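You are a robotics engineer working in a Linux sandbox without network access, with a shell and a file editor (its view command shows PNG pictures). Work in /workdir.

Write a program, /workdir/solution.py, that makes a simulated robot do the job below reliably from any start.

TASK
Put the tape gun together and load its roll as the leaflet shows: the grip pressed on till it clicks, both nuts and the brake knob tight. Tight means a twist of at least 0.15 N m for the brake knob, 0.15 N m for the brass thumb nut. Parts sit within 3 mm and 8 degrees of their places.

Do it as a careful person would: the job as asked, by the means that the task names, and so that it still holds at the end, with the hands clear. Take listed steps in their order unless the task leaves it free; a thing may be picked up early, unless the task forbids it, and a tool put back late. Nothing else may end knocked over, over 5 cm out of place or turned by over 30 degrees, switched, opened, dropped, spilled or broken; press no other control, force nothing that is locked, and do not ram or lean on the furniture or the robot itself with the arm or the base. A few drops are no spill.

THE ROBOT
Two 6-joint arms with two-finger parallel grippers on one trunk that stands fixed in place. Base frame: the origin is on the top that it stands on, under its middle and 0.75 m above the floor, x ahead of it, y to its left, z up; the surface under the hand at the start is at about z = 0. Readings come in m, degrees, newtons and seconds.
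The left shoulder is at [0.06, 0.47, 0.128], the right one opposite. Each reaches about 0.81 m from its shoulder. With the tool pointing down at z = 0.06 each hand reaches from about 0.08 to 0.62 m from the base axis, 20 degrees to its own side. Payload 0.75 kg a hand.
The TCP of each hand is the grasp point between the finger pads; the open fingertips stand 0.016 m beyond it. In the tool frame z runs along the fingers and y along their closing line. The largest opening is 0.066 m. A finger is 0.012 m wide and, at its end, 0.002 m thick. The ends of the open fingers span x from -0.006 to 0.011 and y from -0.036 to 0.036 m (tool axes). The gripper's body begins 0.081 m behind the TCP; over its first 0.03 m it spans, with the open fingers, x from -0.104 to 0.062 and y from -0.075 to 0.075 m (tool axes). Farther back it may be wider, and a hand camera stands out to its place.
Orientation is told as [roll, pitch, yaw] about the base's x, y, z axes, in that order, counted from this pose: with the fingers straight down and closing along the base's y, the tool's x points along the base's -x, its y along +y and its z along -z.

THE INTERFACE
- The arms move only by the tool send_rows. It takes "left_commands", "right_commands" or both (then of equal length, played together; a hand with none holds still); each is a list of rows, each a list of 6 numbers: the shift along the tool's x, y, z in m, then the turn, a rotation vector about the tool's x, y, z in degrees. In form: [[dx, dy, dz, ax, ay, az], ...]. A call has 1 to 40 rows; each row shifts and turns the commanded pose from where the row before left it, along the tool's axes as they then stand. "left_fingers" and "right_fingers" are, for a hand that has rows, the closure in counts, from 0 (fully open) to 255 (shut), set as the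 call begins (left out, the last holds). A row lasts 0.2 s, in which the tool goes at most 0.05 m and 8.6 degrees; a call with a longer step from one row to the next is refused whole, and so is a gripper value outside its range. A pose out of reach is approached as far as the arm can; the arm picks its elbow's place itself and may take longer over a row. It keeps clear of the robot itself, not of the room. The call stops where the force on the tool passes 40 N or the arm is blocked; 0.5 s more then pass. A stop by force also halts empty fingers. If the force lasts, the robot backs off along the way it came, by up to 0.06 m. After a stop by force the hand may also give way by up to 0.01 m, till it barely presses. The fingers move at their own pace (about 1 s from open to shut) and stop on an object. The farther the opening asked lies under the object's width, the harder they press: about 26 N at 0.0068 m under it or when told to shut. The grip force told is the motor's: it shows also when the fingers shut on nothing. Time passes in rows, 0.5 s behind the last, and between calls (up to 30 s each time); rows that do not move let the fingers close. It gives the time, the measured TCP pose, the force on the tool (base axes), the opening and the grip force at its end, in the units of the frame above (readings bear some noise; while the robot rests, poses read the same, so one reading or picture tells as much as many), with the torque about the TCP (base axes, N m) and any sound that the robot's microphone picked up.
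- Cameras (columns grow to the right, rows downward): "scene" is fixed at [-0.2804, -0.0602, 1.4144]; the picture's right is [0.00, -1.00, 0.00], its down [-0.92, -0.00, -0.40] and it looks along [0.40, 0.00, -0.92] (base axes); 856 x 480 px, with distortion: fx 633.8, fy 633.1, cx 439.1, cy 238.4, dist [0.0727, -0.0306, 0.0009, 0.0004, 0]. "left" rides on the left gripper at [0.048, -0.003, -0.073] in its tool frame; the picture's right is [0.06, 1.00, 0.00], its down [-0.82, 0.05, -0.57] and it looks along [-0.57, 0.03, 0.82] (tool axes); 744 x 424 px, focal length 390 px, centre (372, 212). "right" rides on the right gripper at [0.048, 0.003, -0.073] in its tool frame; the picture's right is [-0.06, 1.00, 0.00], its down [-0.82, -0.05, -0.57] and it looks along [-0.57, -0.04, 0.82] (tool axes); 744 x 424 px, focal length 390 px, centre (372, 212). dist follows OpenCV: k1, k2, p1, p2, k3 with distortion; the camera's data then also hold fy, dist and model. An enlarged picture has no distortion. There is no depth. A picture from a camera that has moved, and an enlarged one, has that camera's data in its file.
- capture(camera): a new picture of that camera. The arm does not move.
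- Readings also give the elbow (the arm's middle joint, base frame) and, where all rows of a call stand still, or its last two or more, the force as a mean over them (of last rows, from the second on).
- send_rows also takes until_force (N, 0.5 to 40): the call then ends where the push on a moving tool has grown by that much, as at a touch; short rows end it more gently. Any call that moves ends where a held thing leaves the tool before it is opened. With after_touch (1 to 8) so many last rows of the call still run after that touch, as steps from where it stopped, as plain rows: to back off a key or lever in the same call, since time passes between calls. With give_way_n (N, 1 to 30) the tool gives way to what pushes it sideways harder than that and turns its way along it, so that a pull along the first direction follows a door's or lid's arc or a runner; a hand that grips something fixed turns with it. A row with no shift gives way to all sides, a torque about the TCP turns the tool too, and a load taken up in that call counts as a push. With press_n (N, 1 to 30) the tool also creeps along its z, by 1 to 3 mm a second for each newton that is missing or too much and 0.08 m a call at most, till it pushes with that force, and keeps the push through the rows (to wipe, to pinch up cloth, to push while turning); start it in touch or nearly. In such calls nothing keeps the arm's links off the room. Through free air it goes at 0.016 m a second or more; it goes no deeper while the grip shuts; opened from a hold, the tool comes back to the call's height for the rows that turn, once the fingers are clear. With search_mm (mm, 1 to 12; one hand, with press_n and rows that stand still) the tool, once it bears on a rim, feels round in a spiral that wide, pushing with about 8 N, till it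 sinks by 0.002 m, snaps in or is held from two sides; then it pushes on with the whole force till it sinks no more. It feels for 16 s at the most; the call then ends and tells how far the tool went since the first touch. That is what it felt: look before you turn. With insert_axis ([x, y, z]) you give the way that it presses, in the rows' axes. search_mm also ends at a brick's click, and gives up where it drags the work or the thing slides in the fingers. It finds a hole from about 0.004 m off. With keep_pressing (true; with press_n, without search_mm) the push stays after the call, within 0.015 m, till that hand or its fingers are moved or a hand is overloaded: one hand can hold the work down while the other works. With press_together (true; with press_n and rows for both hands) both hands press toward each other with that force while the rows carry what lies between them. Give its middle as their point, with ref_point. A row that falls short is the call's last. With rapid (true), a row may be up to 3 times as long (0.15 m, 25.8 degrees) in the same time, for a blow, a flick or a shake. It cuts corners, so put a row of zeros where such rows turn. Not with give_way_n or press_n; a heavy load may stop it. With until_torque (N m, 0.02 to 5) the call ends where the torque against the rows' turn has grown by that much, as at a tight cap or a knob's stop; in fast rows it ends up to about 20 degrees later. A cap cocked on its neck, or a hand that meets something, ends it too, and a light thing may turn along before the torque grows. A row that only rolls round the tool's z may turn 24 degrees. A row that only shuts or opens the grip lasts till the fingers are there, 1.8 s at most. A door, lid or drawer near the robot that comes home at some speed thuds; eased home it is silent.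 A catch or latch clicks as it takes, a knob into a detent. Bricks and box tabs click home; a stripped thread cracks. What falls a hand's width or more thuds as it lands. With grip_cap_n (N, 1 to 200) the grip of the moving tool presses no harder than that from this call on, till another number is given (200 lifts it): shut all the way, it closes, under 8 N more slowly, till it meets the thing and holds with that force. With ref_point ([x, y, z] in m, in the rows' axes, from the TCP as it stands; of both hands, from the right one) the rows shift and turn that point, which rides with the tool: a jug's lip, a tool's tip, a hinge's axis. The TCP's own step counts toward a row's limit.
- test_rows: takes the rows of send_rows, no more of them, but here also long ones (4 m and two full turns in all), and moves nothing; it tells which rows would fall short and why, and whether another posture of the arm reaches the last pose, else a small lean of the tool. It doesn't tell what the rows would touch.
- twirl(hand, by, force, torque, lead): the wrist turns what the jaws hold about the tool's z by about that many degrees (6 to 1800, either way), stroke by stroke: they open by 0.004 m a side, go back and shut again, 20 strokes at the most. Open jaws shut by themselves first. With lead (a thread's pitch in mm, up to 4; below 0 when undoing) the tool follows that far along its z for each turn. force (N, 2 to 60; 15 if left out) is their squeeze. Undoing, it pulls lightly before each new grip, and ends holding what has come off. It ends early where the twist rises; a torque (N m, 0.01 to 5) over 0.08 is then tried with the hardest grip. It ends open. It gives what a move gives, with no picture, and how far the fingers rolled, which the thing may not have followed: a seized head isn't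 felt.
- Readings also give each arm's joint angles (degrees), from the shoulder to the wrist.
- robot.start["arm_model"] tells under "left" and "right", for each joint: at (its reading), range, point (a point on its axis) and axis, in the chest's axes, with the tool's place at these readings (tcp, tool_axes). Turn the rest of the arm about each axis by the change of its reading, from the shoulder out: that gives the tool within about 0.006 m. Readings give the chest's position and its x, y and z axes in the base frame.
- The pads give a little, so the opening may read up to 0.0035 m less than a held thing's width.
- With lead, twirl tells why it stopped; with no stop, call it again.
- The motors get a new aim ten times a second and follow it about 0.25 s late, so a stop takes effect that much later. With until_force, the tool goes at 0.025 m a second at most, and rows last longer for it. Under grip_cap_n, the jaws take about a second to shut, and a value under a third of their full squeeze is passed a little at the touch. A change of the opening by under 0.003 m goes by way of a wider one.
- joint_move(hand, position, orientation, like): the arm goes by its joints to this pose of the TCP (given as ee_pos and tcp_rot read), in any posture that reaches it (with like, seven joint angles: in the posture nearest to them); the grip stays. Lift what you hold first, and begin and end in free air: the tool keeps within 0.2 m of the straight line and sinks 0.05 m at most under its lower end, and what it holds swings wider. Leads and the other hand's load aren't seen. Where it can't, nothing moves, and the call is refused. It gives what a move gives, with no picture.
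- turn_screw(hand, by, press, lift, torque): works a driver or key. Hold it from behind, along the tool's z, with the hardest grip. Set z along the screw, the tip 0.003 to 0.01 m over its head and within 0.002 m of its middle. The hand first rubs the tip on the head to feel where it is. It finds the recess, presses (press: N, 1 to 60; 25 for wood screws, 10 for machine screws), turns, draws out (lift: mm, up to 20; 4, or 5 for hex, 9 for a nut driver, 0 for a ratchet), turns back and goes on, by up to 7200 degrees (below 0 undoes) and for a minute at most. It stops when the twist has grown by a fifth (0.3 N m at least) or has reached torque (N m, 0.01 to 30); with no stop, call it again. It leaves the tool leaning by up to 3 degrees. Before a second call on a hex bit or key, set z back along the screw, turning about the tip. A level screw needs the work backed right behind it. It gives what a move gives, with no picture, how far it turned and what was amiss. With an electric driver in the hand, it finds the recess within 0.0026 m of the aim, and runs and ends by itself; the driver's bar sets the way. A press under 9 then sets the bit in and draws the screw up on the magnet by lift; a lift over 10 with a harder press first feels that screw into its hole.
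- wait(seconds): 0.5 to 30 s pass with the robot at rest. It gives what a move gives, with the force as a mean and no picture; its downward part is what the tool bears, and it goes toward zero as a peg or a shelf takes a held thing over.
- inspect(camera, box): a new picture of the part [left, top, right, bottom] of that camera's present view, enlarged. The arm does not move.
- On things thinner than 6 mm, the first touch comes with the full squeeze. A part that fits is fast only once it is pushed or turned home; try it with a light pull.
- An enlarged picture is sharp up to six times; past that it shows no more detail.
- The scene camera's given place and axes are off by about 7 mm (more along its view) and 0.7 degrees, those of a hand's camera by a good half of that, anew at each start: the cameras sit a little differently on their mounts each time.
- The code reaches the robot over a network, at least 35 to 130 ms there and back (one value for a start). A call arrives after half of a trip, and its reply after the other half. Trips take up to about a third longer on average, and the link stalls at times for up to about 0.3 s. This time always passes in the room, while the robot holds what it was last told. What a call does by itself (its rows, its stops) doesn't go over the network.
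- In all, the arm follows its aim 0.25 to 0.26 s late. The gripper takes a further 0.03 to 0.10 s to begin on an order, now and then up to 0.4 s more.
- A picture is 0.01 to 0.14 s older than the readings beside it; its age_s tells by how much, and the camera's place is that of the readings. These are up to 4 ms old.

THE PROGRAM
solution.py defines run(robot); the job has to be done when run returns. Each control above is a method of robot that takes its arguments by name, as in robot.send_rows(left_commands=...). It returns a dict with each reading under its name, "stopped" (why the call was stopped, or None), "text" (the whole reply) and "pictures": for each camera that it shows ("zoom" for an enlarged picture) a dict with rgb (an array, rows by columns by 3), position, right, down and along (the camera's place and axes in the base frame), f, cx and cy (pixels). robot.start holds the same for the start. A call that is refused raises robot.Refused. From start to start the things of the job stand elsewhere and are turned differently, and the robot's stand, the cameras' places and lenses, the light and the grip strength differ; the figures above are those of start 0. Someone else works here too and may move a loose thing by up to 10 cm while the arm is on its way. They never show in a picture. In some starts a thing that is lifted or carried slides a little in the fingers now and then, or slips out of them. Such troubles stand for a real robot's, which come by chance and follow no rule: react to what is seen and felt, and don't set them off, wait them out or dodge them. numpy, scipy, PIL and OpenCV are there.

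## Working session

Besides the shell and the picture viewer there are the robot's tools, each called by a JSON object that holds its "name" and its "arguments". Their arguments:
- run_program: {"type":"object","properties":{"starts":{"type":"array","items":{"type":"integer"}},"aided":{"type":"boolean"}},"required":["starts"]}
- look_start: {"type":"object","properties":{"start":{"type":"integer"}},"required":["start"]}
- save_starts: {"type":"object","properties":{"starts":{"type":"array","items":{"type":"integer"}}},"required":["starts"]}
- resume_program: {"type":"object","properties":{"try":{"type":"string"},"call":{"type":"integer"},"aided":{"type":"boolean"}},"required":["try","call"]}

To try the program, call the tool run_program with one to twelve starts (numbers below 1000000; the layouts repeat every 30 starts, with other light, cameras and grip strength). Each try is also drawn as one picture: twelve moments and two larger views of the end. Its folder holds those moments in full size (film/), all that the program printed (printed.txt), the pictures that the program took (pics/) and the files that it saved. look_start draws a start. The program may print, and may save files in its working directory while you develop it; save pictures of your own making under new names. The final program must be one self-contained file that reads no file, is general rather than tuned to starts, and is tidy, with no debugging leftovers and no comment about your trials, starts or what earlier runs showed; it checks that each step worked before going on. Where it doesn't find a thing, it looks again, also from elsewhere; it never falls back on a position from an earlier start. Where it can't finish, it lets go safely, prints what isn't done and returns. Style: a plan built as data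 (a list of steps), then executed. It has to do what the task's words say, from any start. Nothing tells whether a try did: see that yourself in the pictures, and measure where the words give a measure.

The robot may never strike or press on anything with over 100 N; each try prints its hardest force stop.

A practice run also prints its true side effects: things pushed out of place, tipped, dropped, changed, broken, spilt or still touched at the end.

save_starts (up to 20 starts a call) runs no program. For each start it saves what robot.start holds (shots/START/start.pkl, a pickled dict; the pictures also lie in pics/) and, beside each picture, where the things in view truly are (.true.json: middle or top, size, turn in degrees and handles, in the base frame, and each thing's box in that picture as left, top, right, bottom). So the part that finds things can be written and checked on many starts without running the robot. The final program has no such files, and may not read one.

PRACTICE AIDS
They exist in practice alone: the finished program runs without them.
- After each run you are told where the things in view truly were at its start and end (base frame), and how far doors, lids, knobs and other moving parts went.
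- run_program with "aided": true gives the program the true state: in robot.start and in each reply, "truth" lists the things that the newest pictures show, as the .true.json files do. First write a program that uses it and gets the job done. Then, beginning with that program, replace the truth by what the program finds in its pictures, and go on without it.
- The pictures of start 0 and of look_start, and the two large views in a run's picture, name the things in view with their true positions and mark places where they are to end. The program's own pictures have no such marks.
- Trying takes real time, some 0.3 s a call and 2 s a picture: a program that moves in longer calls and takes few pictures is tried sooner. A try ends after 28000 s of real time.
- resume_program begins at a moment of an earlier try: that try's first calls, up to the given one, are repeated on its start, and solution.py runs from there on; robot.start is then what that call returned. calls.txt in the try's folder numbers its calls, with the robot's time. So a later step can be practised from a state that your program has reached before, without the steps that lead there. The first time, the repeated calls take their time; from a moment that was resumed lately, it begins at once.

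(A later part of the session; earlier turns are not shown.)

View /tmp/s.png

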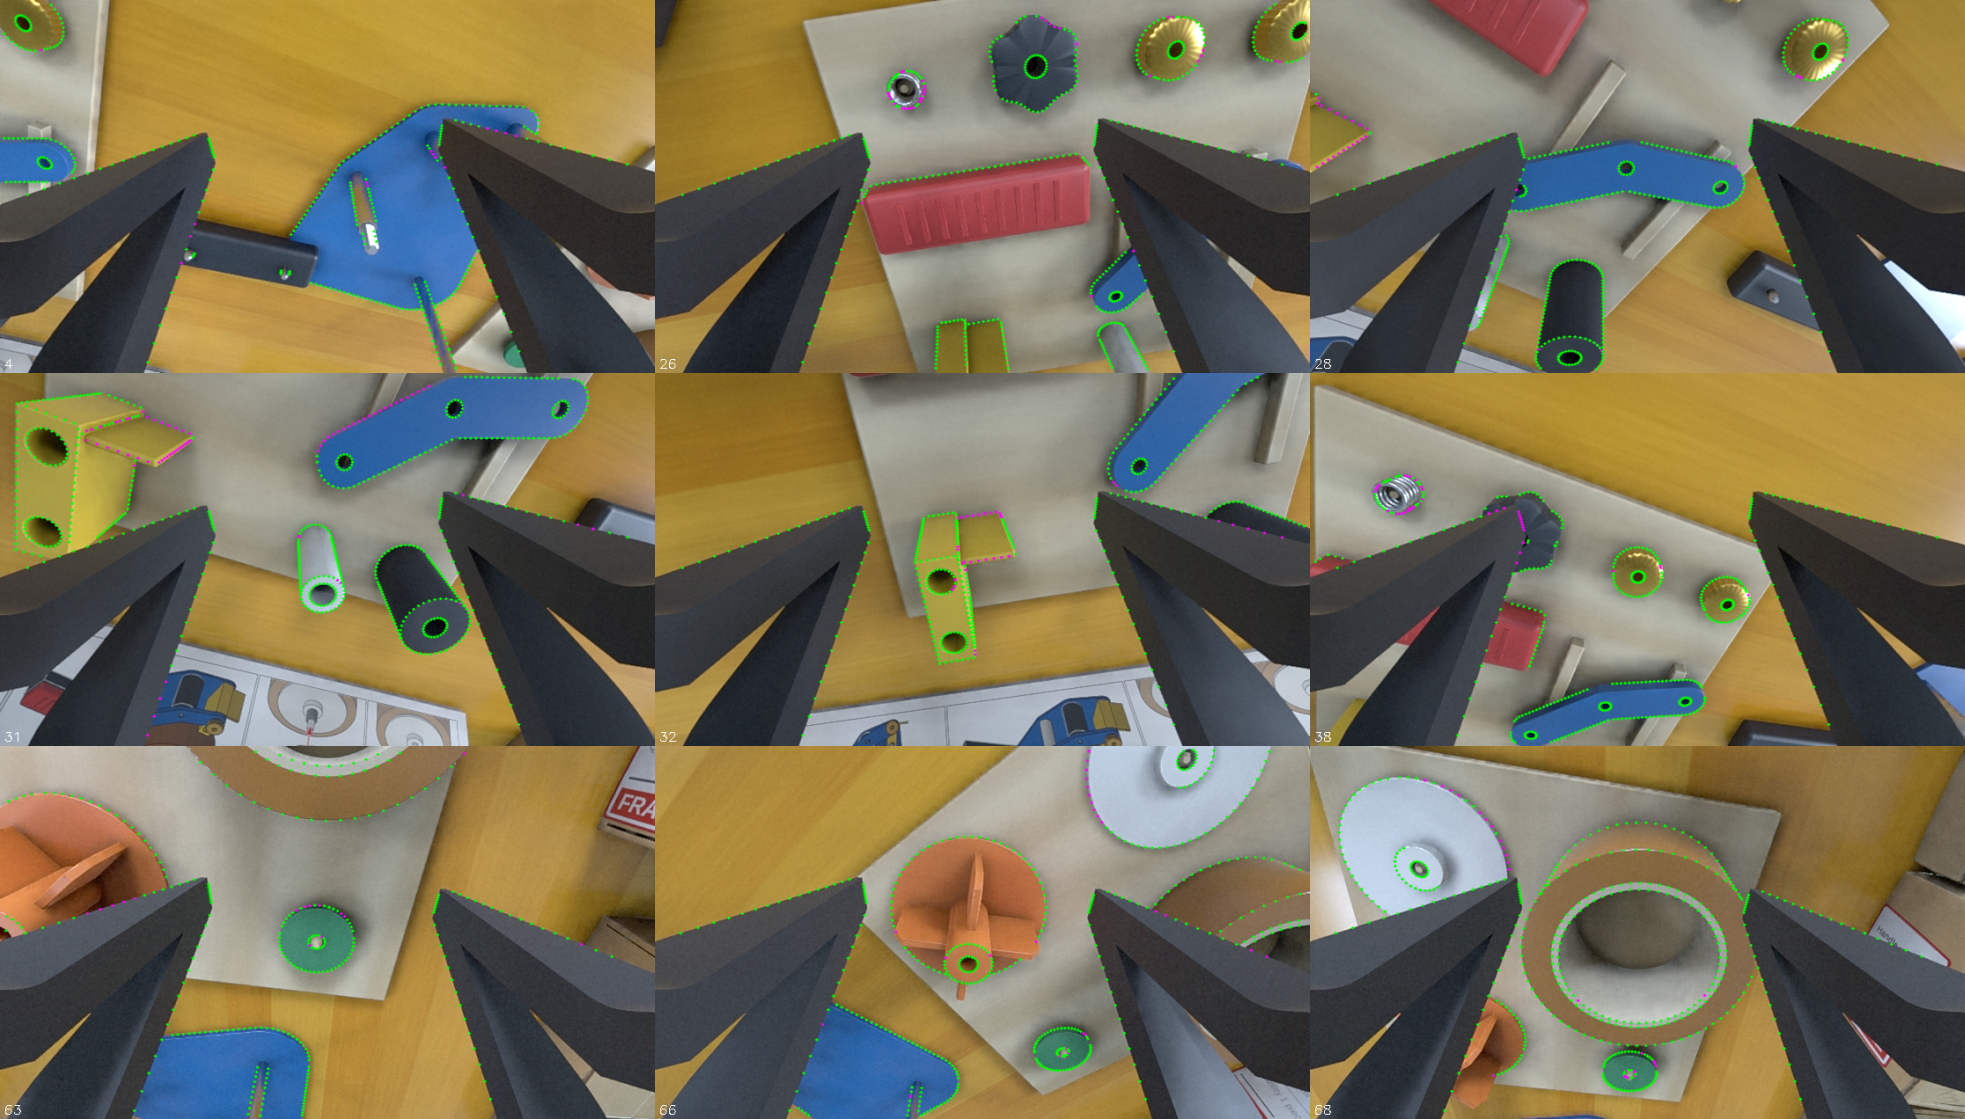

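```bash
cd /workdir; ls -la . dev dev/src runs; cat dev/src/a_geometry.py dev/src/b_shapes.py
```

```text
.:
total 36
drwxr-xr-x  7 agent agent 4096 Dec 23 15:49 .
drwxr-xr-x 22 root  root  4096 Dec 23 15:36 ..
drwxr-xr-x  3 agent agent 4096 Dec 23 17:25 dev
drwxr-xr-x  2 agent agent 4096 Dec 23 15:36 pics
drwxr-xr-x 13 agent agent 4096 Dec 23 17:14 runs
drwxr-xr-x 32 agent agent 4096 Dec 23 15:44 shots
-rw-r--r--  1 agent agent 5357 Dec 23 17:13 solution.py
drwxr-xr-x  3 agent agent 4096 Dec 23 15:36 start0

dev:
total 56
drwxr-xr-x 3 agent agent 4096 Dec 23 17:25 .
drwxr-xr-x 7 agent agent 4096 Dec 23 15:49 ..
-rw-r--r-- 1 agent agent 1275 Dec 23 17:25 core.py
-rw-r--r-- 1 agent agent 3326 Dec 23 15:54 exbase.py
-rw-r--r-- 1 agent agent 2252 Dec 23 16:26 fitfinger.py
-rw-r--r-- 1 agent agent 2275 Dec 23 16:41 fitfinger2.py
-rw-r--r-- 1 agent agent 6566 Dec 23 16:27 fitframe.py
-rw-r--r-- 1 agent agent 1951 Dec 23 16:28 fitframe2.py
-rw-r--r-- 1 agent agent 1914 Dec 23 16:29 fitkin.py
-rw-r--r-- 1 agent agent 2107 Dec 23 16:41 geo.py
-rw-r--r-- 1 agent agent 1269 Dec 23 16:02 sheet.py
drwxr-xr-x 2 agent agent 4096 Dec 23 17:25 src
-rw-r--r-- 1 agent agent  823 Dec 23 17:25 viz.py

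dev/src:
total 36
drwxr-xr-x 2 agent agent  4096 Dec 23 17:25 .
drwxr-xr-x 3 agent agent  4096 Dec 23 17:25 ..
-rw-r--r-- 1 agent agent  3871 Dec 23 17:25 a_geometry.py
-rw-r--r-- 1 agent agent 10170 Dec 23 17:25 b_shapes.py
-rw-r--r-- 1 agent agent 11100 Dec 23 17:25 c_world.py

runs:
total 52
drwxr-xr-x 13 agent agent 4096 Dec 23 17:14 .
drwxr-xr-x  7 agent agent 4096 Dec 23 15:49 ..
drwxr-xr-x  3 agent agent 4096 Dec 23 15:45 003_start4
drwxr-xr-x  4 agent agent 4096 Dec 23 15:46 004_start4
drwxr-xr-x  4 agent agent 4096 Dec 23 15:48 005_start4
drwxr-xr-x  4 agent agent 4096 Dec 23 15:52 006_start4
drwxr-xr-x  4 agent agent 4096 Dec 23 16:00 007_start17
drwxr-xr-x  4 agent agent 4096 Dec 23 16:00 007_start24
drwxr-xr-x  4 agent agent 4096 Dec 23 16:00 007_start9
drwxr-xr-x  4 agent agent 4096 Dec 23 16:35 008_start17
drwxr-xr-x  4 agent agent 4096 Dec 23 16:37 009_start4
drwxr-xr-x  4 agent agent 4096 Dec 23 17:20 010_start17
drwxr-xr-x  4 agent agent 4096 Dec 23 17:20 010_start2
"""Puts the tape gun together as its leaflet shows.

The hand cameras match the outlines of known shapes. One Kalman filter holds
the places of all things together with the errors of the arms' joints and of
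the cameras' mounts. The job is a list of steps (PLAN), each checked by sight
or by feel before the next begins. Lengths are in metres, in shapes in mm.
"""
from dataclasses import dataclass

import cv2
import numpy as np
from scipy.spatial import ConvexHull
from scipy.spatial.transform import Rotation

MM = 0.001
DEG = np.pi / 180
HANDS = ("right", "left")
SIDE = {"left": 1, "right": -1}
OTHER = {"left": "right", "right": "left"}


class Trouble(Exception):
    """A step did not work out."""


# ------------------------------------------------------------------ poses

def pose(rotation=np.eye(3), position=(0, 0, 0)):
    matrix = np.eye(4)
    matrix[:3, :3] = rotation
    matrix[:3, 3] = position
    return matrix


def shift(x=0.0, y=0.0, z=0.0):
    return pose(position=(x, y, z))


def about_z(angle):
    c, s = np.cos(angle), np.sin(angle)
    return np.array([[c, -s, 0, 0], [s, c, 0, 0], [0, 0, 1, 0], [0, 0, 0, 1]])


def about_y(angle):
    c, s = np.cos(angle), np.sin(angle)
    return np.array([[c, 0, s, 0], [0, 1, 0, 0], [-s, 0, c, 0], [0, 0, 0, 1]])


def motion(six):
    """The pose made of a shift and a rotation vector."""
    return pose(cv2.Rodrigues(np.array(six[3:], float))[0], six[:3])


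def rotation_vector(matrix):
    return Rotation.from_matrix(matrix[:3, :3]).as_rotvec()


def inverse(matrix):
    back = matrix[:3, :3].T
    return pose(back, -back @ matrix[:3, 3])


def moved(matrix, points):
    return points @ matrix[:3, :3].T + matrix[:3, 3]


def heading(matrix):
    """The turn about the vertical, taken from the y axis: right for things and for tools."""
    return np.arctan2(-matrix[0, 1], matrix[1, 1])


def lean(matrix):
    return np.arccos(np.clip(abs(matrix[2, 2]), 0, 1))


def wrapped(angle, period=2 * np.pi):
    return (angle + period / 2) % period - period / 2


def upright(position, yaw):
    return shift(*position) @ about_z(yaw)


def between(a, b, share):
    turned = a[:3, :3] @ cv2.Rodrigues(rotation_vector(inverse(a) @ b) * share)[0]
    return pose(turned, a[:3, 3] + share * (b[:3, 3] - a[:3, 3]))


DOWN = pose(np.diag([-1.0, 1.0, -1.0]))


# ------------------------------------------------------------- kinematics

UPPER_ARM = (0.0595, 0.0, 0.3)
FOREARM = 0.3
HAND_LENGTH = 0.2
FULL_OPENING = 0.066
TIP_Z = 0.016          # the fingertips beyond the TCP
TIP_X = 0.003          # the middle of their width


def shoulder(hand):
    return np.array([0.06, 0.47 * SIDE[hand], 0.128])


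def forward(hand, q):
    return (shift(*shoulder(hand)) @ about_z(q[0]) @ about_y(q[1]) @ shift(*UPPER_ARM) @ about_y(q[2])
            @ shift(z=FOREARM) @ about_z(q[3]) @ about_y(q[4]) @ about_z(q[5]) @ shift(z=HAND_LENGTH))


def joints_for(hand, tool):
    """The joints with the elbow up; beyond reach, those of the stretched arm."""
    wrist = (tool @ shift(z=-HAND_LENGTH))[:3, 3] - shoulder(hand)
    upper, kink = np.linalg.norm(UPPER_ARM), np.arctan2(UPPER_ARM[0], UPPER_ARM[2])
    bend = np.arccos(np.clip((wrist @ wrist - upper ** 2 - FOREARM ** 2) / (2 * upper * FOREARM), -1, 1))
    waist = np.arctan2(wrist[1], wrist[0])
    lift = (np.arctan2(np.hypot(*wrist[:2]), wrist[2]) - kink
            - np.arctan2(FOREARM * np.sin(bend), upper + FOREARM * np.cos(bend)))
    rest = (about_z(waist) @ about_y(lift + bend + kink)).T @ tool
    return np.array([waist, lift, bend + kink, np.arctan2(rest[1, 2], rest[0, 2]),
                     np.arccos(np.clip(rest[2, 2], -1, 1)), np.arctan2(rest[2, 1], -rest[2, 0])])


def within_reach(hand, tool, elbow=32):
    q = joints_for(hand, tool) / DEG
    return q[2] > elbow and 15 < q[4] < 120 and abs(q[5]) < 168 and abs(q[3]) < 80


# ----------------------------------------------------------------- shapes

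# How the colour steps at an outline, inside less outside; ANY takes every step.
ANY = (0, 0, 0)
BLUE = (-0.7, -0.1, 0.7)
RED = (0.7, -0.7, 0)
GREEN = (-0.4, 0.8, -0.4)
PALE = (0.2, 0.5, 0.85)
DARK = (-0.58, -0.58, -0.58)
BLACK = (-0.7, -0.7, -0.1)


def circle(radius, x=0.0, y=0.0, corners=48):
    angles = np.arange(corners) * 2 * np.pi / corners
    return np.c_[x + radius * np.cos(angles), y + radius * np.sin(angles)]


def hull(*outlines):
    points = np.vstack(outlines)
    return points[ConvexHull(points).vertices]


def rectangle(x0, y0, x1, y1, rounding=0.0):
    if not rounding:
        return np.array([[x0, y0], [x1, y0], [x1, y1], [x0, y1]], float)
    return hull(*[circle(rounding, x, y, 16)
                  for x, y in rectangle(x0 + rounding, y0 + rounding, x1 - rounding, y1 - rounding)])


def planes_round(points):
    """The faces of the convex body round these points, as rows of normal and offset."""
    return np.unique(ConvexHull(points).equations.round(6), axis=0)


def edge_rows(points, tangents, tint, weight):
    """Edge samples: place, direction (with the inside on its left), colour step and weight."""
    rows = np.empty((len(points), 10))
    rows[:, :3], rows[:, 3:6], rows[:, 6:9], rows[:, 9] = points, tangents, tint, weight
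    return rows


class Rim:
    """A level outline that shows from everywhere above, as that of a bore."""
    planes = None

    def __init__(self, outline, z, tint=DARK, step=1.5, weight=1.0):
        self.corners, self.top, self.tint, self.weight = outline * MM, z * MM, tint, weight
        sides = np.roll(self.corners, -1, 0) - self.corners
        lengths = np.linalg.norm(sides, axis=1)
        ends = np.cumsum(lengths)
        count = max(12, round(ends[-1] / (step * MM)))
        along = (np.arange(count) + 0.5) * ends[-1] / count
        side = np.searchsorted(ends, along)
        self.side_normals = np.c_[sides[:, 1], -sides[:, 0]] / lengths[:, None]
        self.xy = self.corners[side] + sides[side] * (1 - (ends[side] - along) / lengths[side])[:, None]
        self.normals = self.side_normals[side]
        self.step = step * MM

    def level_edge(self, chosen, z, tint, weight, outward=0.0):
        normals = self.normals[chosen]
        points = np.c_[self.xy[chosen] + normals * np.reshape(outward, (-1, 1)), np.broadcast_to(z, len(normals))]
        return edge_rows(points, np.c_[-normals[:, 1], normals[:, 0], np.zeros(len(normals))], tint, weight)

    def edges(self, eye):
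        return self.level_edge(slice(None), self.top, self.tint, self.weight)


class Prism(Rim):
    """An upright body. Its top edge may be rounded (soft); the weights tell how far its
    near top edge (crease), near bottom edge (foot), far top edge and flanks are trusted."""

    def __init__(self, outline, bottom, top, tint=ANY, step=3.0, soft=0.0, crease=0.0, foot=1.0, far=1.0,
                 flank=1.0):
        super().__init__(outline, top, tint, step)
        self.bottom, self.soft = bottom * MM, soft * MM
        self.crease, self.foot, self.far, self.flank = crease, foot, far, flank
        rough = self.corners[::3] if len(self.corners) == 48 else self.corners
        self.planes = planes_round(np.vstack([np.c_[rough, np.full(len(rough), z)] for z in (self.bottom, self.top)]))

    def edges(self, eye):
        ahead = ((eye[:2] - self.xy) * self.normals).sum(1)
        near = ahead > 0
        slope = np.arctan2(-ahead[~near] - self.soft, eye[2] - self.top + self.soft)
        rows = [self.level_edge(~near, self.top + self.soft * (np.sin(slope) - 1), self.tint, self.far,
                                self.soft * (np.cos(slope) - 1)),
                self.level_edge(near, self.top, ANY, self.crease),
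                self.level_edge(near, self.bottom, self.tint, self.foot)]
        facing = ((eye[:2] - self.corners) * self.side_normals).sum(1) > 0
        heights = np.arange(self.bottom + self.step, self.top - self.soft - self.step / 2, self.step)
        for corner in np.flatnonzero(facing != np.roll(facing, 1)):
            points = np.c_[np.tile(self.corners[corner], (len(heights), 1)), heights]
            rows.append(edge_rows(points, (0, 0, -1 if facing[corner] else 1), self.tint, self.flank))
        return np.vstack(rows)


class Finger:
    """One finger (side +1 or -1) in the tool's frame, with the block it grows from."""

    def __init__(self, side, opening):
        def place(points):
            return (np.array(points, float) * MM + (0, opening / 2, 0)) * (1, side, 1)

        near, far, outer = (8.4, 0, 16), (-1.65, 0, 16), (8.4, 1.65, 16)
        far_root, outer_root = (-22.9, 5.85, -44), (20.3, 28.2, -44)
        self.planes = planes_round(place([near, far, outer, (-1.65, 1.65, 16), far_root, outer_root,
                                          (20.3, 5.85, -44), (-22.9, 28.2, -44)]))
        self.root = planes_round(place([(x, y, z) for x in (-23, 23) for y in (5, 50) for z in (-68, -40)]))
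        rows = []
        for a, b, shares in ((outer_root, outer, np.linspace(0.35, 0.96, 16)), (near, far, np.linspace(0.2, 0.8, 8)),
                             (far, far_root, np.linspace(0.04, 0.9, 16))):
            a, b = place([a, b])
            rows.append(edge_rows(a + np.outer(shares, b - a), side * (b - a) / np.linalg.norm(b - a), BLACK, 1))
        self.rows = np.vstack(rows)

    def edges(self, eye):
        return self.rows


class Shape:
    def __init__(self, *pieces):
        self.pieces = pieces
        self.solids = [piece.planes for piece in pieces if piece.planes is not None]

    def edges(self, eye):
        rows = np.vstack([piece.edges(eye) for piece in self.pieces])
        return rows[rows[:, 9] > 0]


def blocked(solids, eye, points, wider, higher):
    """Which points lie behind one of the solids, these made wider and higher by so much."""
    hidden = np.zeros(len(points), bool)
    for planes in solids:
        level = np.abs(planes[:, 2]) > 0.99
        offsets = planes[:, 3] - np.where(level, higher, wider)
        at_point, at_eye = points @ planes[:, :3].T + offsets, planes[:, :3] @ eye + offsets
        share = at_point / np.where(at_point == at_eye, 1e-12, at_point - at_eye)
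        enter = np.where(at_point > 0, np.where(at_eye < 0, share, 2), 0).max(1)
        leave = np.where((at_point <= 0) & (at_eye > 0), share, 1).min(1)
        hidden |= enter < leave
    return hidden


def fin(angle):
    return Prism(rectangle(11, -2, 35, 2) @ about_z(angle)[:2, :2].T, 3, 41, ANY, foot=0, far=0, flank=0)


def arm_of_bar(x, y):
    """Half of the side bar, without the edges that lie inside the other half."""
    piece = Prism(hull(circle(12), circle(12, x, y)), 0, 6, BLUE, step=2.5)
    along = piece.xy @ (x, y) / np.hypot(x, y) > 3.5 * MM
    piece.xy, piece.normals, piece.flank = piece.xy[along], piece.normals[along], 0
    return piece


# The frame has its origin under the axle and its x along the handle.
CORNER_POST, MIDDLE_POST, INNER_POST, SHORT_POST = (-5, -128), (40, -110), (75, -72), (-5, -98)
PLATE_TOP, SHOULDER_TOP, STUD_TOP, PIN_TOP, AXLE_TOP, HANDLE_TOP, PEG_TOP = 3.8, 57, 74.5, 64.8, 96, 16, 24.5
PLATE = hull(circle(33.8), circle(13.9, *CORNER_POST), circle(20, *MIDDLE_POST), circle(13.9, *INNER_POST),
             [(105.2, -12), (83, 24.7), (105, 20)])
BAR_ENDS = [np.subtract(post, MIDDLE_POST) for post in (CORNER_POST, INNER_POST)]
KNOB_ANGLES = np.arange(72) * 5 * DEG
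KNOB_OUTLINE = circle(1, corners=72) * (16.5 - 1.3 * np.cos(6 * KNOB_ANGLES))[:, None]


def post(place, radius, bottom, top):
    return Prism(circle(radius, *place), bottom, top, step=4, foot=0, far=0, flank=0.7)


SHAPES = {
    "frame": Shape(
        Prism(PLATE, 0.8, PLATE_TOP, BLUE, step=4, flank=0),
        Prism(rectangle(83.5, -11.9, 187.7, 21.9, 4), 0, HANDLE_TOP, BLACK, step=4, soft=4, foot=0, flank=0),
        post((0, 0), 3.9, PLATE_TOP, AXLE_TOP - 2), post(SHORT_POST, 4.9, PLATE_TOP, 31),
        *[post(place, 4.95, PLATE_TOP, SHOULDER_TOP) for place in (CORNER_POST, MIDDLE_POST, INNER_POST)],
        *[post(place, 2.9, SHOULDER_TOP - 1, STUD_TOP - 1) for place in (CORNER_POST, INNER_POST)],
        *[Prism(circle(3, x, 5), HANDLE_TOP, PEG_TOP - 3, step=1.5, foot=0, far=0) for x in (103, 168)]),
    "grip": Shape(Prism(rectangle(-52.5, -17, 52.5, 17, 4), 1, 16, RED, soft=4, foot=0.5, flank=0.5)),
    "guide roller": Shape(Prism(circle(9), 0, 52, step=2, crease=0.5, foot=0.5), Rim(circle(5.5), 52)),
    "press roller": Shape(Prism(circle(16), 0, 52, BLACK, step=2.5, crease=0.3, foot=0.5), Rim(circle(5.5), 52)),
    "wiper": Shape(Prism(rectangle(-8, -25, 8, 25), 0, 52, step=2.5, crease=0.7, foot=0.5),
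                   Prism(rectangle(-30, -22.5, -8, -20.5), 2, 50, step=3, foot=0.5, far=0.7, flank=0.7),
                   Rim(circle(5.5, 0, -15), 52), Rim(circle(5.5, 0, 15), 52)),
    "side bar": Shape(*[arm_of_bar(*end) for end in BAR_ENDS],
                      *[Rim(circle(3.5, *end), 6, ANY, weight=0.7) for end in [(0, 0)] + BAR_ENDS]),
    "nut": Shape(Prism(circle(11.8), 4.5, 12.5, step=2), Prism(circle(7), 0, 4.5, foot=0, far=0, flank=0),
                 Rim(circle(3.2), 13, step=1)),
    "washer": Shape(Prism(circle(20), 0, 4, GREEN, step=2.5, flank=0), Rim(circle(4.3), 4, ANY, weight=0.5)),
    "hub": Shape(Prism(circle(45), 0, 3, RED, step=4, flank=0),
                 Prism(circle(11), 3, 53, step=2, crease=0.7, foot=0, flank=0), Rim(circle(4.3), 53),
                 *[fin(angle * DEG) for angle in (45, 135, 225, 315)]),
    "roll": Shape(Prism(circle(55), 0, 48, step=5, crease=0.5, foot=0.5), Rim(circle(41), 48, PALE, step=4),
                  Rim(circle(38), 48, ANY, step=4, weight=0.5)),
    "disc": Shape(Prism(circle(43), 0, 3, PALE, step=4, flank=0),
                  Prism(circle(12), 3, 10, step=2.5, foot=0, far=0.5, flank=0), Rim(circle(4.3), 10)),
    "spring": Shape(Prism(circle(6.8), 0.5, 11.5, step=1.2, foot=0.5)),
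    "knob": Shape(Prism(KNOB_OUTLINE, 4, 16, BLACK, step=2, foot=0.5, flank=0),
                  Prism(circle(8), 0, 4, foot=0, far=0, flank=0), Rim(circle(4.2), 16, step=1)),
}
```

```bash
cd /workdir; cat dev/src/c_world.py; cat dev/core.py dev/viz.py dev/sheet.py; cat /tmp/m.py
```

```text
# ------------------------------------------------------------------ sight

class View:
    """A picture of a hand's camera with the readings that go with it."""

    def __init__(self, hand, picture, opening):
        self.hand, self.opening = hand, opening
        self.image = picture["rgb"].astype(np.float32)
        self.image *= 80 / max(np.percentile(self.image[::4, ::4].mean(2), 75), 10)
        self.focus, self.centre = picture["f"], np.array([picture["cx"], picture["cy"]])
        u, _, v = np.linalg.svd(np.c_[picture["right"], picture["down"], picture["along"]])
        self.read_camera = pose(u @ v, picture["position"])
        self.fingers = [Finger(side, opening) for side in (-1, 1)]

    def pixels(self, points):
        return points[..., :2] / np.maximum(points[..., 2:], 1e-3) * self.focus + self.centre

    def holds(self, pixels, border=4):
        height, width = self.image.shape[:2]
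        u, v = pixels[..., 0], pixels[..., 1]
        return (u > border) & (u < width - border) & (v > border) & (v < height - border)

    def project(self, relative, rows):
        """Edge samples in the camera's axes, their pixels and their outward normals in the picture."""
        points = moved(relative, rows[:, :3])
        pixels = self.pixels(points)
        along = self.pixels(points + 0.1 * MM * rows[:, 3:6] @ relative[:3, :3].T) - pixels
        along /= np.linalg.norm(along, axis=1, keepdims=True) + 1e-12
        return points, pixels, np.c_[-along[:, 1], along[:, 0]]

    def find_edges(self, pixels, normals, tints, reach):
        """How far along each normal the likeliest edge lies; nan where there is none."""
        steps = np.arange(-reach - 2, reach + 2.01, 0.5)
        profile = 0
        for aside in (-1.2, 0, 1.2):
            grid = pixels[:, None] - 0.5 + aside * normals[:, None, ::-1] * (-1, 1) + steps[:, None] * normals[:, None]
            profile = profile + cv2.remap(self.image, grid.astype(np.float32), None, cv2.INTER_LINEAR,
                                          borderMode=cv2.BORDER_REPLICATE) / 3
        change = (profile[:, :-4] + profile[:, 1:-3] - profile[:, 3:-1] - profile[:, 4:]) / 3
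        strength = np.where(tints.any(1)[:, None], np.einsum("nsc,nc->ns", change, tints),
                            np.linalg.norm(change, axis=2))
        before, here, after, steps = strength[:, :-2], strength[:, 1:-1], strength[:, 2:], steps[3:-3]
        peaks = (here >= before) & (here > after) & (here > 3)
        score = np.where(peaks, np.sqrt(np.abs(here)) * np.exp(-0.5 * (steps / (0.8 * reach)) ** 2), 0)
        best = np.arange(len(pixels)), score.argmax(1)
        finer = 0.25 * (before - after)[best] / np.minimum((before - 2 * here + after)[best], -1e-6)
        return np.where(score[best] > 0, steps[best[1]] + finer, np.nan)


@dataclass
class Fit:
    """The filter's state after a picture, and for each thing the share and number of edges that agree."""
    mean: np.ndarray
    spread: np.ndarray
    share: dict
    count: dict

    def shows(self, name, share=0.5, count=15):
        return self.share.get(name, 0) >= share and self.count.get(name, 0) >= count


def sigmas(across, up, tilt, turn):
    """Standard deviations of a pose, from mm and degrees."""
    return np.array([across * MM, across * MM, up * MM, tilt * DEG, tilt * DEG, turn * DEG])


def kind_of(name):
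    return "nut" if name.endswith("nut") else name


class World:
    """Where things are, and how the arms and cameras differ from their readings."""

    def __init__(self):
        self.mean, self.spread = np.zeros(0), np.zeros((0, 0))
        self.slots, self.things, self.read_tool, self.given_mount = {}, {}, {}, {}

    def unknown(self, name, deviations):
        """Starts these entries of the state afresh."""
        if name not in self.slots:
            self.slots[name] = np.arange(len(deviations)) + len(self.mean)
            self.mean = np.pad(self.mean, (0, len(deviations)))
            self.spread = np.pad(self.spread, (0, len(deviations)))
        slot = self.slots[name]
        self.mean[slot] = self.spread[slot, :] = self.spread[:, slot] = 0
        self.loosen(name, deviations)

    def loosen(self, name, deviations):
        self.spread[self.slots[name], self.slots[name]] += np.square(deviations)

    def add_arm(self, hand, read_tool, view):
        self.read_tool[hand] = read_tool
        self.given_mount[hand] = inverse(read_tool) @ view.read_camera
        self.unknown((hand, "joints"), np.array([1.5, 1.5, 1.5, 3.5, 3, 3, 1.5]) * DEG)
        self.unknown((hand, "mount"), sigmas(4, 4, 0.5, 0.5))
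        self.unknown((hand, "shake"), sigmas(0.15, 0.2, 0.04, 0.04))

    def put(self, name, parent, base, deviations):
        """A thing is now at 'base' in its parent: a hand, another thing or, with None, the room."""
        self.things[name] = parent, base
        self.unknown(name, deviations)

    def parent(self, name):
        return self.things[name][0]

    def joint_errors(self, hand, q, mean):
        errors = mean[self.slots[hand, "joints"]]
        return errors[:6] + np.array([0, errors[6] * np.sin(q[1]), 0, 0, 0, 0])

    def tool(self, hand, mean=None):
        mean = self.mean if mean is None else mean
        q = joints_for(hand, self.read_tool[hand])
        true = forward(hand, q + self.joint_errors(hand, q, mean))
        return true @ inverse(forward(hand, q)) @ self.read_tool[hand] @ motion(mean[self.slots[hand, "shake"]])

    def reading_for(self, hand, tool):
        """What the readings say when the tool truly has this pose."""
        q = joints_for(hand, tool)
        return forward(hand, q - self.joint_errors(hand, q, self.mean))

    def mount(self, hand, mean):
        return self.given_mount[hand] @ motion(mean[self.slots[hand, "mount"]])

    def camera(self, hand, mean=None):
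        mean = self.mean if mean is None else mean
        return self.tool(hand, mean) @ self.mount(hand, mean)

    def local(self, name, mean=None):
        return self.things[name][1] @ motion((self.mean if mean is None else mean)[self.slots[name]])

    def place(self, name, mean=None):
        if name is None:
            return np.eye(4)
        if name in HANDS:
            return self.tool(name, mean)
        return self.place(self.parent(name), mean) @ self.local(name, mean)

    def attend(self, view):
        """Takes over the arm's readings from a picture."""
        self.read_tool[view.hand] = view.read_camera @ inverse(self.given_mount[view.hand])
        self.unknown((view.hand, "shake"), sigmas(0.15, 0.2, 0.04, 0.04))
        self.loosen((view.hand, "joints"), np.full(7, 0.01 * DEG))

    def behind_fingers(self, view, points, mean):
        """Which points, in the camera's axes, the fingers hide."""
        mount = self.mount(view.hand, mean)
        solids = [planes for finger in view.fingers for planes in (finger.planes, finger.root)]
        return blocked(solids, mount[:3, 3], moved(mount, points), 0.8 * MM, 0.8 * MM)

    def visible_edges(self, view, name, mean):
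        camera = self.camera(view.hand, mean)
        relative = inverse(camera) @ self.place(name, mean)
        if name in HANDS:
            rows = Shape(*view.fingers).edges(None)
            return rows[view.holds(view.project(relative, rows)[1])]
        rows = SHAPES[kind_of(name)].edges(inverse(relative)[:3, 3])
        points = moved(relative, rows[:, :3])
        seen = view.holds(view.pixels(points)) & ~self.behind_fingers(view, points, mean)
        for other in self.things:
            back = inverse(self.place(other, mean)) @ camera
            wider, higher = (-0.5 * MM, -0.3 * MM) if other == name else (1.0 * MM, -0.4 * MM)
            seen[seen] = ~blocked(SHAPES[kind_of(other)].solids, back[:3, 3], moved(back, points[seen]), wider, higher)
        return rows[seen]

    def sensitivities(self, hand, names, mean):
        """How each thing moves before the camera (shift, turn) with each entry of the state."""
        def relatives(state):
            back = inverse(self.camera(hand, state))
            return [back @ self.place(name, state) for name in names]

        blocks = {(hand, "joints"), (hand, "mount"), (hand, "shake")}
        for name in names:
            while name in self.things:
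                blocks.add(name)
                name = self.parent(name)
        undo = [inverse(matrix) for matrix in relatives(mean)]
        result = np.zeros((len(names), 6, len(mean)))
        for entry in np.concatenate([self.slots[block] for block in blocks]):
            state = mean.copy()
            state[entry] += 1e-5
            for k, matrix in enumerate(relatives(state)):
                step = matrix @ undo[k]
                result[k, :, entry] = np.r_[step[:3, 3], step[2, 1], step[0, 2], step[1, 0]] / 1e-5
        return result

    def fit(self, view, names, reaches=(6, 4, 2.5, 2.5), start=None):
        """Moves the state till the outlines of these things (a hand's name: its fingers) lie on the edges."""
        root = np.linalg.cholesky(self.spread + 1e-14 * np.eye(len(self.mean)))
        mean = self.mean.copy() if start is None else start.copy()
        for reach in reaches:
            targets, slopes = [], self.sensitivities(view.hand, names, mean) @ root
            back = inverse(self.camera(view.hand, mean))
            for name in names:
                rows = self.visible_edges(view, name, mean)
                _, pixels, normals = view.project(back @ self.place(name, mean), rows)
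                found = view.find_edges(pixels, normals, rows[:, 6:9], reach) if len(rows) else np.zeros(0)
                targets.append((rows, normals, (pixels * normals).sum(1) + found))
            for _ in range(3):
                white = np.linalg.solve(root, mean - self.mean)
                matrix, pull, misses = np.eye(len(mean)), white.copy(), []
                back = inverse(self.camera(view.hand, mean))
                for name, slope, (rows, normals, goal) in zip(names, slopes, targets):
                    points = moved(back @ self.place(name, mean), rows[:, :3])
                    misses.append(np.nan_to_num((view.pixels(points) * normals).sum(1) - goal, nan=1e3))
                    push = np.c_[normals, -(normals * points[:, :2]).sum(1) / points[:, 2]] * view.focus / points[:, 2:]
                    push = np.c_[push, np.cross(points, push)]
                    weight = rows[:, 9] * np.isfinite(goal) / (1 + (misses[-1] / max(0.7, reach / 4)) ** 2)
                    matrix += slope.T @ (push.T @ (push * weight[:, None])) @ slope
                    pull += slope.T @ (push.T @ (weight * misses[-1]))
                mean = mean - root @ np.linalg.solve(matrix, pull)
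        share, count = {}, {}
        for name, miss, (rows, _, _) in zip(names, misses, targets):
            count[name] = rows[np.abs(miss) < 1.2, 9].sum()
            share[name] = count[name] / max(rows[:, 9].sum(), 1)
        return Fit(mean, root @ np.linalg.solve(matrix, root.T), share, count)

    def accept(self, fit):
        self.mean, self.spread = fit.mean, fit.spread


import glob, pickle, json, os, sys, time
for _f in sorted(glob.glob('/workdir/dev/src/*.py')) + ['/workdir/dev/viz.py']: exec(compile(open(_f).read(), _f, 'exec'))
sys.path.insert(0, '/workdir/dev')
from sheet import sheet
np.set_printoptions(precision=2, suppress=True, linewidth=200)
def read_pose(r, h): return pose(Rotation.from_euler('xyz', r[h + '_tcp_rot'], degrees=True).as_matrix(), r[h + '_ee_pos']) @ DOWN
TRUE = {'tape gun frame': ('frame', (-77, 54)), 'red grip shell': ('grip', (0, 0)), 'white guide roller': ('guide roller', (0, 0)), 'black press roller': ('press roller', (0, 0)), 'yellow tape wiper': ('wiper', (11, 0)), 'blue side bar': ('side bar', (5, -10)), 'brass thumb nut': ('nut', (0, 0)), 'green brake washer': ('washer', (0, 0)), 'orange roll hub': ('hub', (0, 0)), 'brown tape roll': ('roll', (0, 0)), 'white retaining disc': ('disc', (0, 0)), 'brake spring': ('spring', (0, 0)), 'brake knob': ('knob', (0, 0))}
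def truth_poses(truth):
    out = {}
    for t in truth:
        if t['name'] in TRUE:
            n, o = TRUE[t['name']]
            if n == 'nut': n = 'second nut' if 'first nut' in out else 'first nut'
            out[n] = upright((*t['centre'][:2], t['foot_top_z'][0]), t['yaw'] * DEG) @ shift(o[0] * MM, o[1] * MM)
    return out
def overlay(world, view, names, mean=None, scale=1.0, label=''):
    mean = world.mean if mean is None else mean
    im = (255 * np.clip(view.image / 190, 0, 1) ** 0.7).astype('uint8')
    im = cv2.resize(im, None, fx=scale, fy=scale, interpolation=cv2.INTER_CUBIC)
    back = inverse(world.camera(view.hand, mean))
    for name in names:
        rows = world.visible_edges(view, name, mean)
        if not len(rows): continue
        _, px, n = view.project(back @ world.place(name, mean), rows)
        f = view.find_edges(px, n, rows[:, 6:9], 2.5)
        for p, e in zip(px, f):
            cv2.circle(im, tuple(((p * scale - .5) * 8).round().astype(int)), 8, (0, 255, 0) if abs(e) < 1.2 else (255, 0, 255), -1, cv2.LINE_AA, 3)
    cv2.putText(im, label, (4, im.shape[0] - 6), 0, 0.5, (255, 255, 255), 1)
    return im
import numpy as np, pickle, cv2, sys
def sheet(ims,cols,out='/tmp/s.png',gamma=0.7,scale=1.0,labels=None):
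    ims=[cv2.resize(np.ascontiguousarray(i),None,fx=scale,fy=scale,interpolation=cv2.INTER_AREA if scale<1 else cv2.INTER_CUBIC) if scale!=1 else i for i in ims]
    h=max(i.shape[0] for i in ims); w=max(i.shape[1] for i in ims)
    rows=-(-len(ims)//cols); S=np.zeros((rows*h,cols*w,3),'uint8')
    for k,i in enumerate(ims):
        j=(255*(i/255.)**gamma).astype('uint8')
        if labels is not None: cv2.putText(j,str(labels[k]),(4,16),0,0.55,(255,0,255),2)
        S[k//cols*h:k//cols*h+i.shape[0],k%cols*w:k%cols*w+i.shape[1]]=j
    cv2.imwrite(out,S[...,::-1])
def grid(im,step=50,scale=1.0,gamma=0.6,box=None):
    x0,y0,x1,y1=box or (0,0,im.shape[1],im.shape[0])
    o=cv2.resize((255*(im[y0:y1,x0:x1]/255.)**gamma).astype('uint8'),None,fx=scale,fy=scale,interpolation=cv2.INTER_CUBIC)
    for x in range(-(-x0//step)*step,x1,step):
        cv2.putText(o,str(x),(int((x-x0)*scale)+2,10),0,.35,(255,0,255))
        for y in range(-(-y0//step)*step,y1,step): cv2.drawMarker(o,(int((x-x0)*scale),int((y-y0)*scale)),(0,255,0),0,5)
    for y in range(-(-y0//step)*step,y1,step): cv2.putText(o,str(y),(0,int((y-y0)*scale)-2),0,.35,(255,0,255))
    return o
exec(open('/workdir/dev/core.py').read())
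cal=pickle.load(open('/tmp/cal.pkl','rb')); REC=[]
for st in (17,24,9):
    L=pickle.load(open(f'runs/007_start{st}/log.pkl','rb')); w=World(); T={}
    for l in L:
        tp=truth_poses(l['truth'])
        if 'second nut' not in tp: tp.pop('first nut',None)
        T.update(tp)
    for h in HANDS:
        l=[l for l in L if l['cam']==h][0]; w.add_arm(h,read_pose(l['read'],h),View(h,l['pic'],.066))
        x,Rm,cm=cal[(st,h)]; w.mean[w.slots[h,'joints'][:6]]=x[:6]*DEG; d=inverse(w.given_mount[h])@pose(Rm,cm); w.mean[w.slots[h,'mount']]=np.r_[d[:3,3],rotation_vector(d)]
    for n,p in T.items(): w.put(n,None,p,sigmas(.7,.02 if n=='frame' else .5,.02 if n=='frame' else .2,.7))
    ims=[]; t0=time.time(); S={}
    for i,l in enumerate(L):
        if l['cam']=='scene' or l['tag']=='fingers': continue
        h=l['cam']; v=View(h,l['pic'],l['read'][h+'_gripper_width']); w.attend(v)
        names=[n for n in T if len(w.visible_edges(v,n,w.mean))>20 and np.linalg.norm(w.place(n)[:3,3]-w.camera(h)[:3,3])<.33]+[h]
        f=w.fit(v,names); w.accept(f)
        for n in names: S.setdefault(n,[]).append(f.share[n])
        REC.append((st,i,l['tag'],h,w.camera(h),{n:w.place(n) for n in names if n!=h},{n:w.visible_edges(v,n,w.mean) for n in names if n!=h}))
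        if st==17 and i in (4,26,28,31,32,38,63,66,68): ims.append(overlay(w,v,names,label=str(i)))
    print(st,round(time.time()-t0,1),{n:round(float(np.median(s)),2) for n,s in S.items()})
    for h in HANDS: print(w.mean[w.slots[h,'joints']]/DEG,w.mean[w.slots[h,'mount']]/sigmas(1,1,1,1))
    print({n:(w.mean[w.slots[n]][:3]/MM).round(1).tolist() for n in T})
    if ims: sheet(ims,3,gamma=1,scale=.88)
pickle.dump(REC,open('/tmp/rec.pkl','wb'))
```

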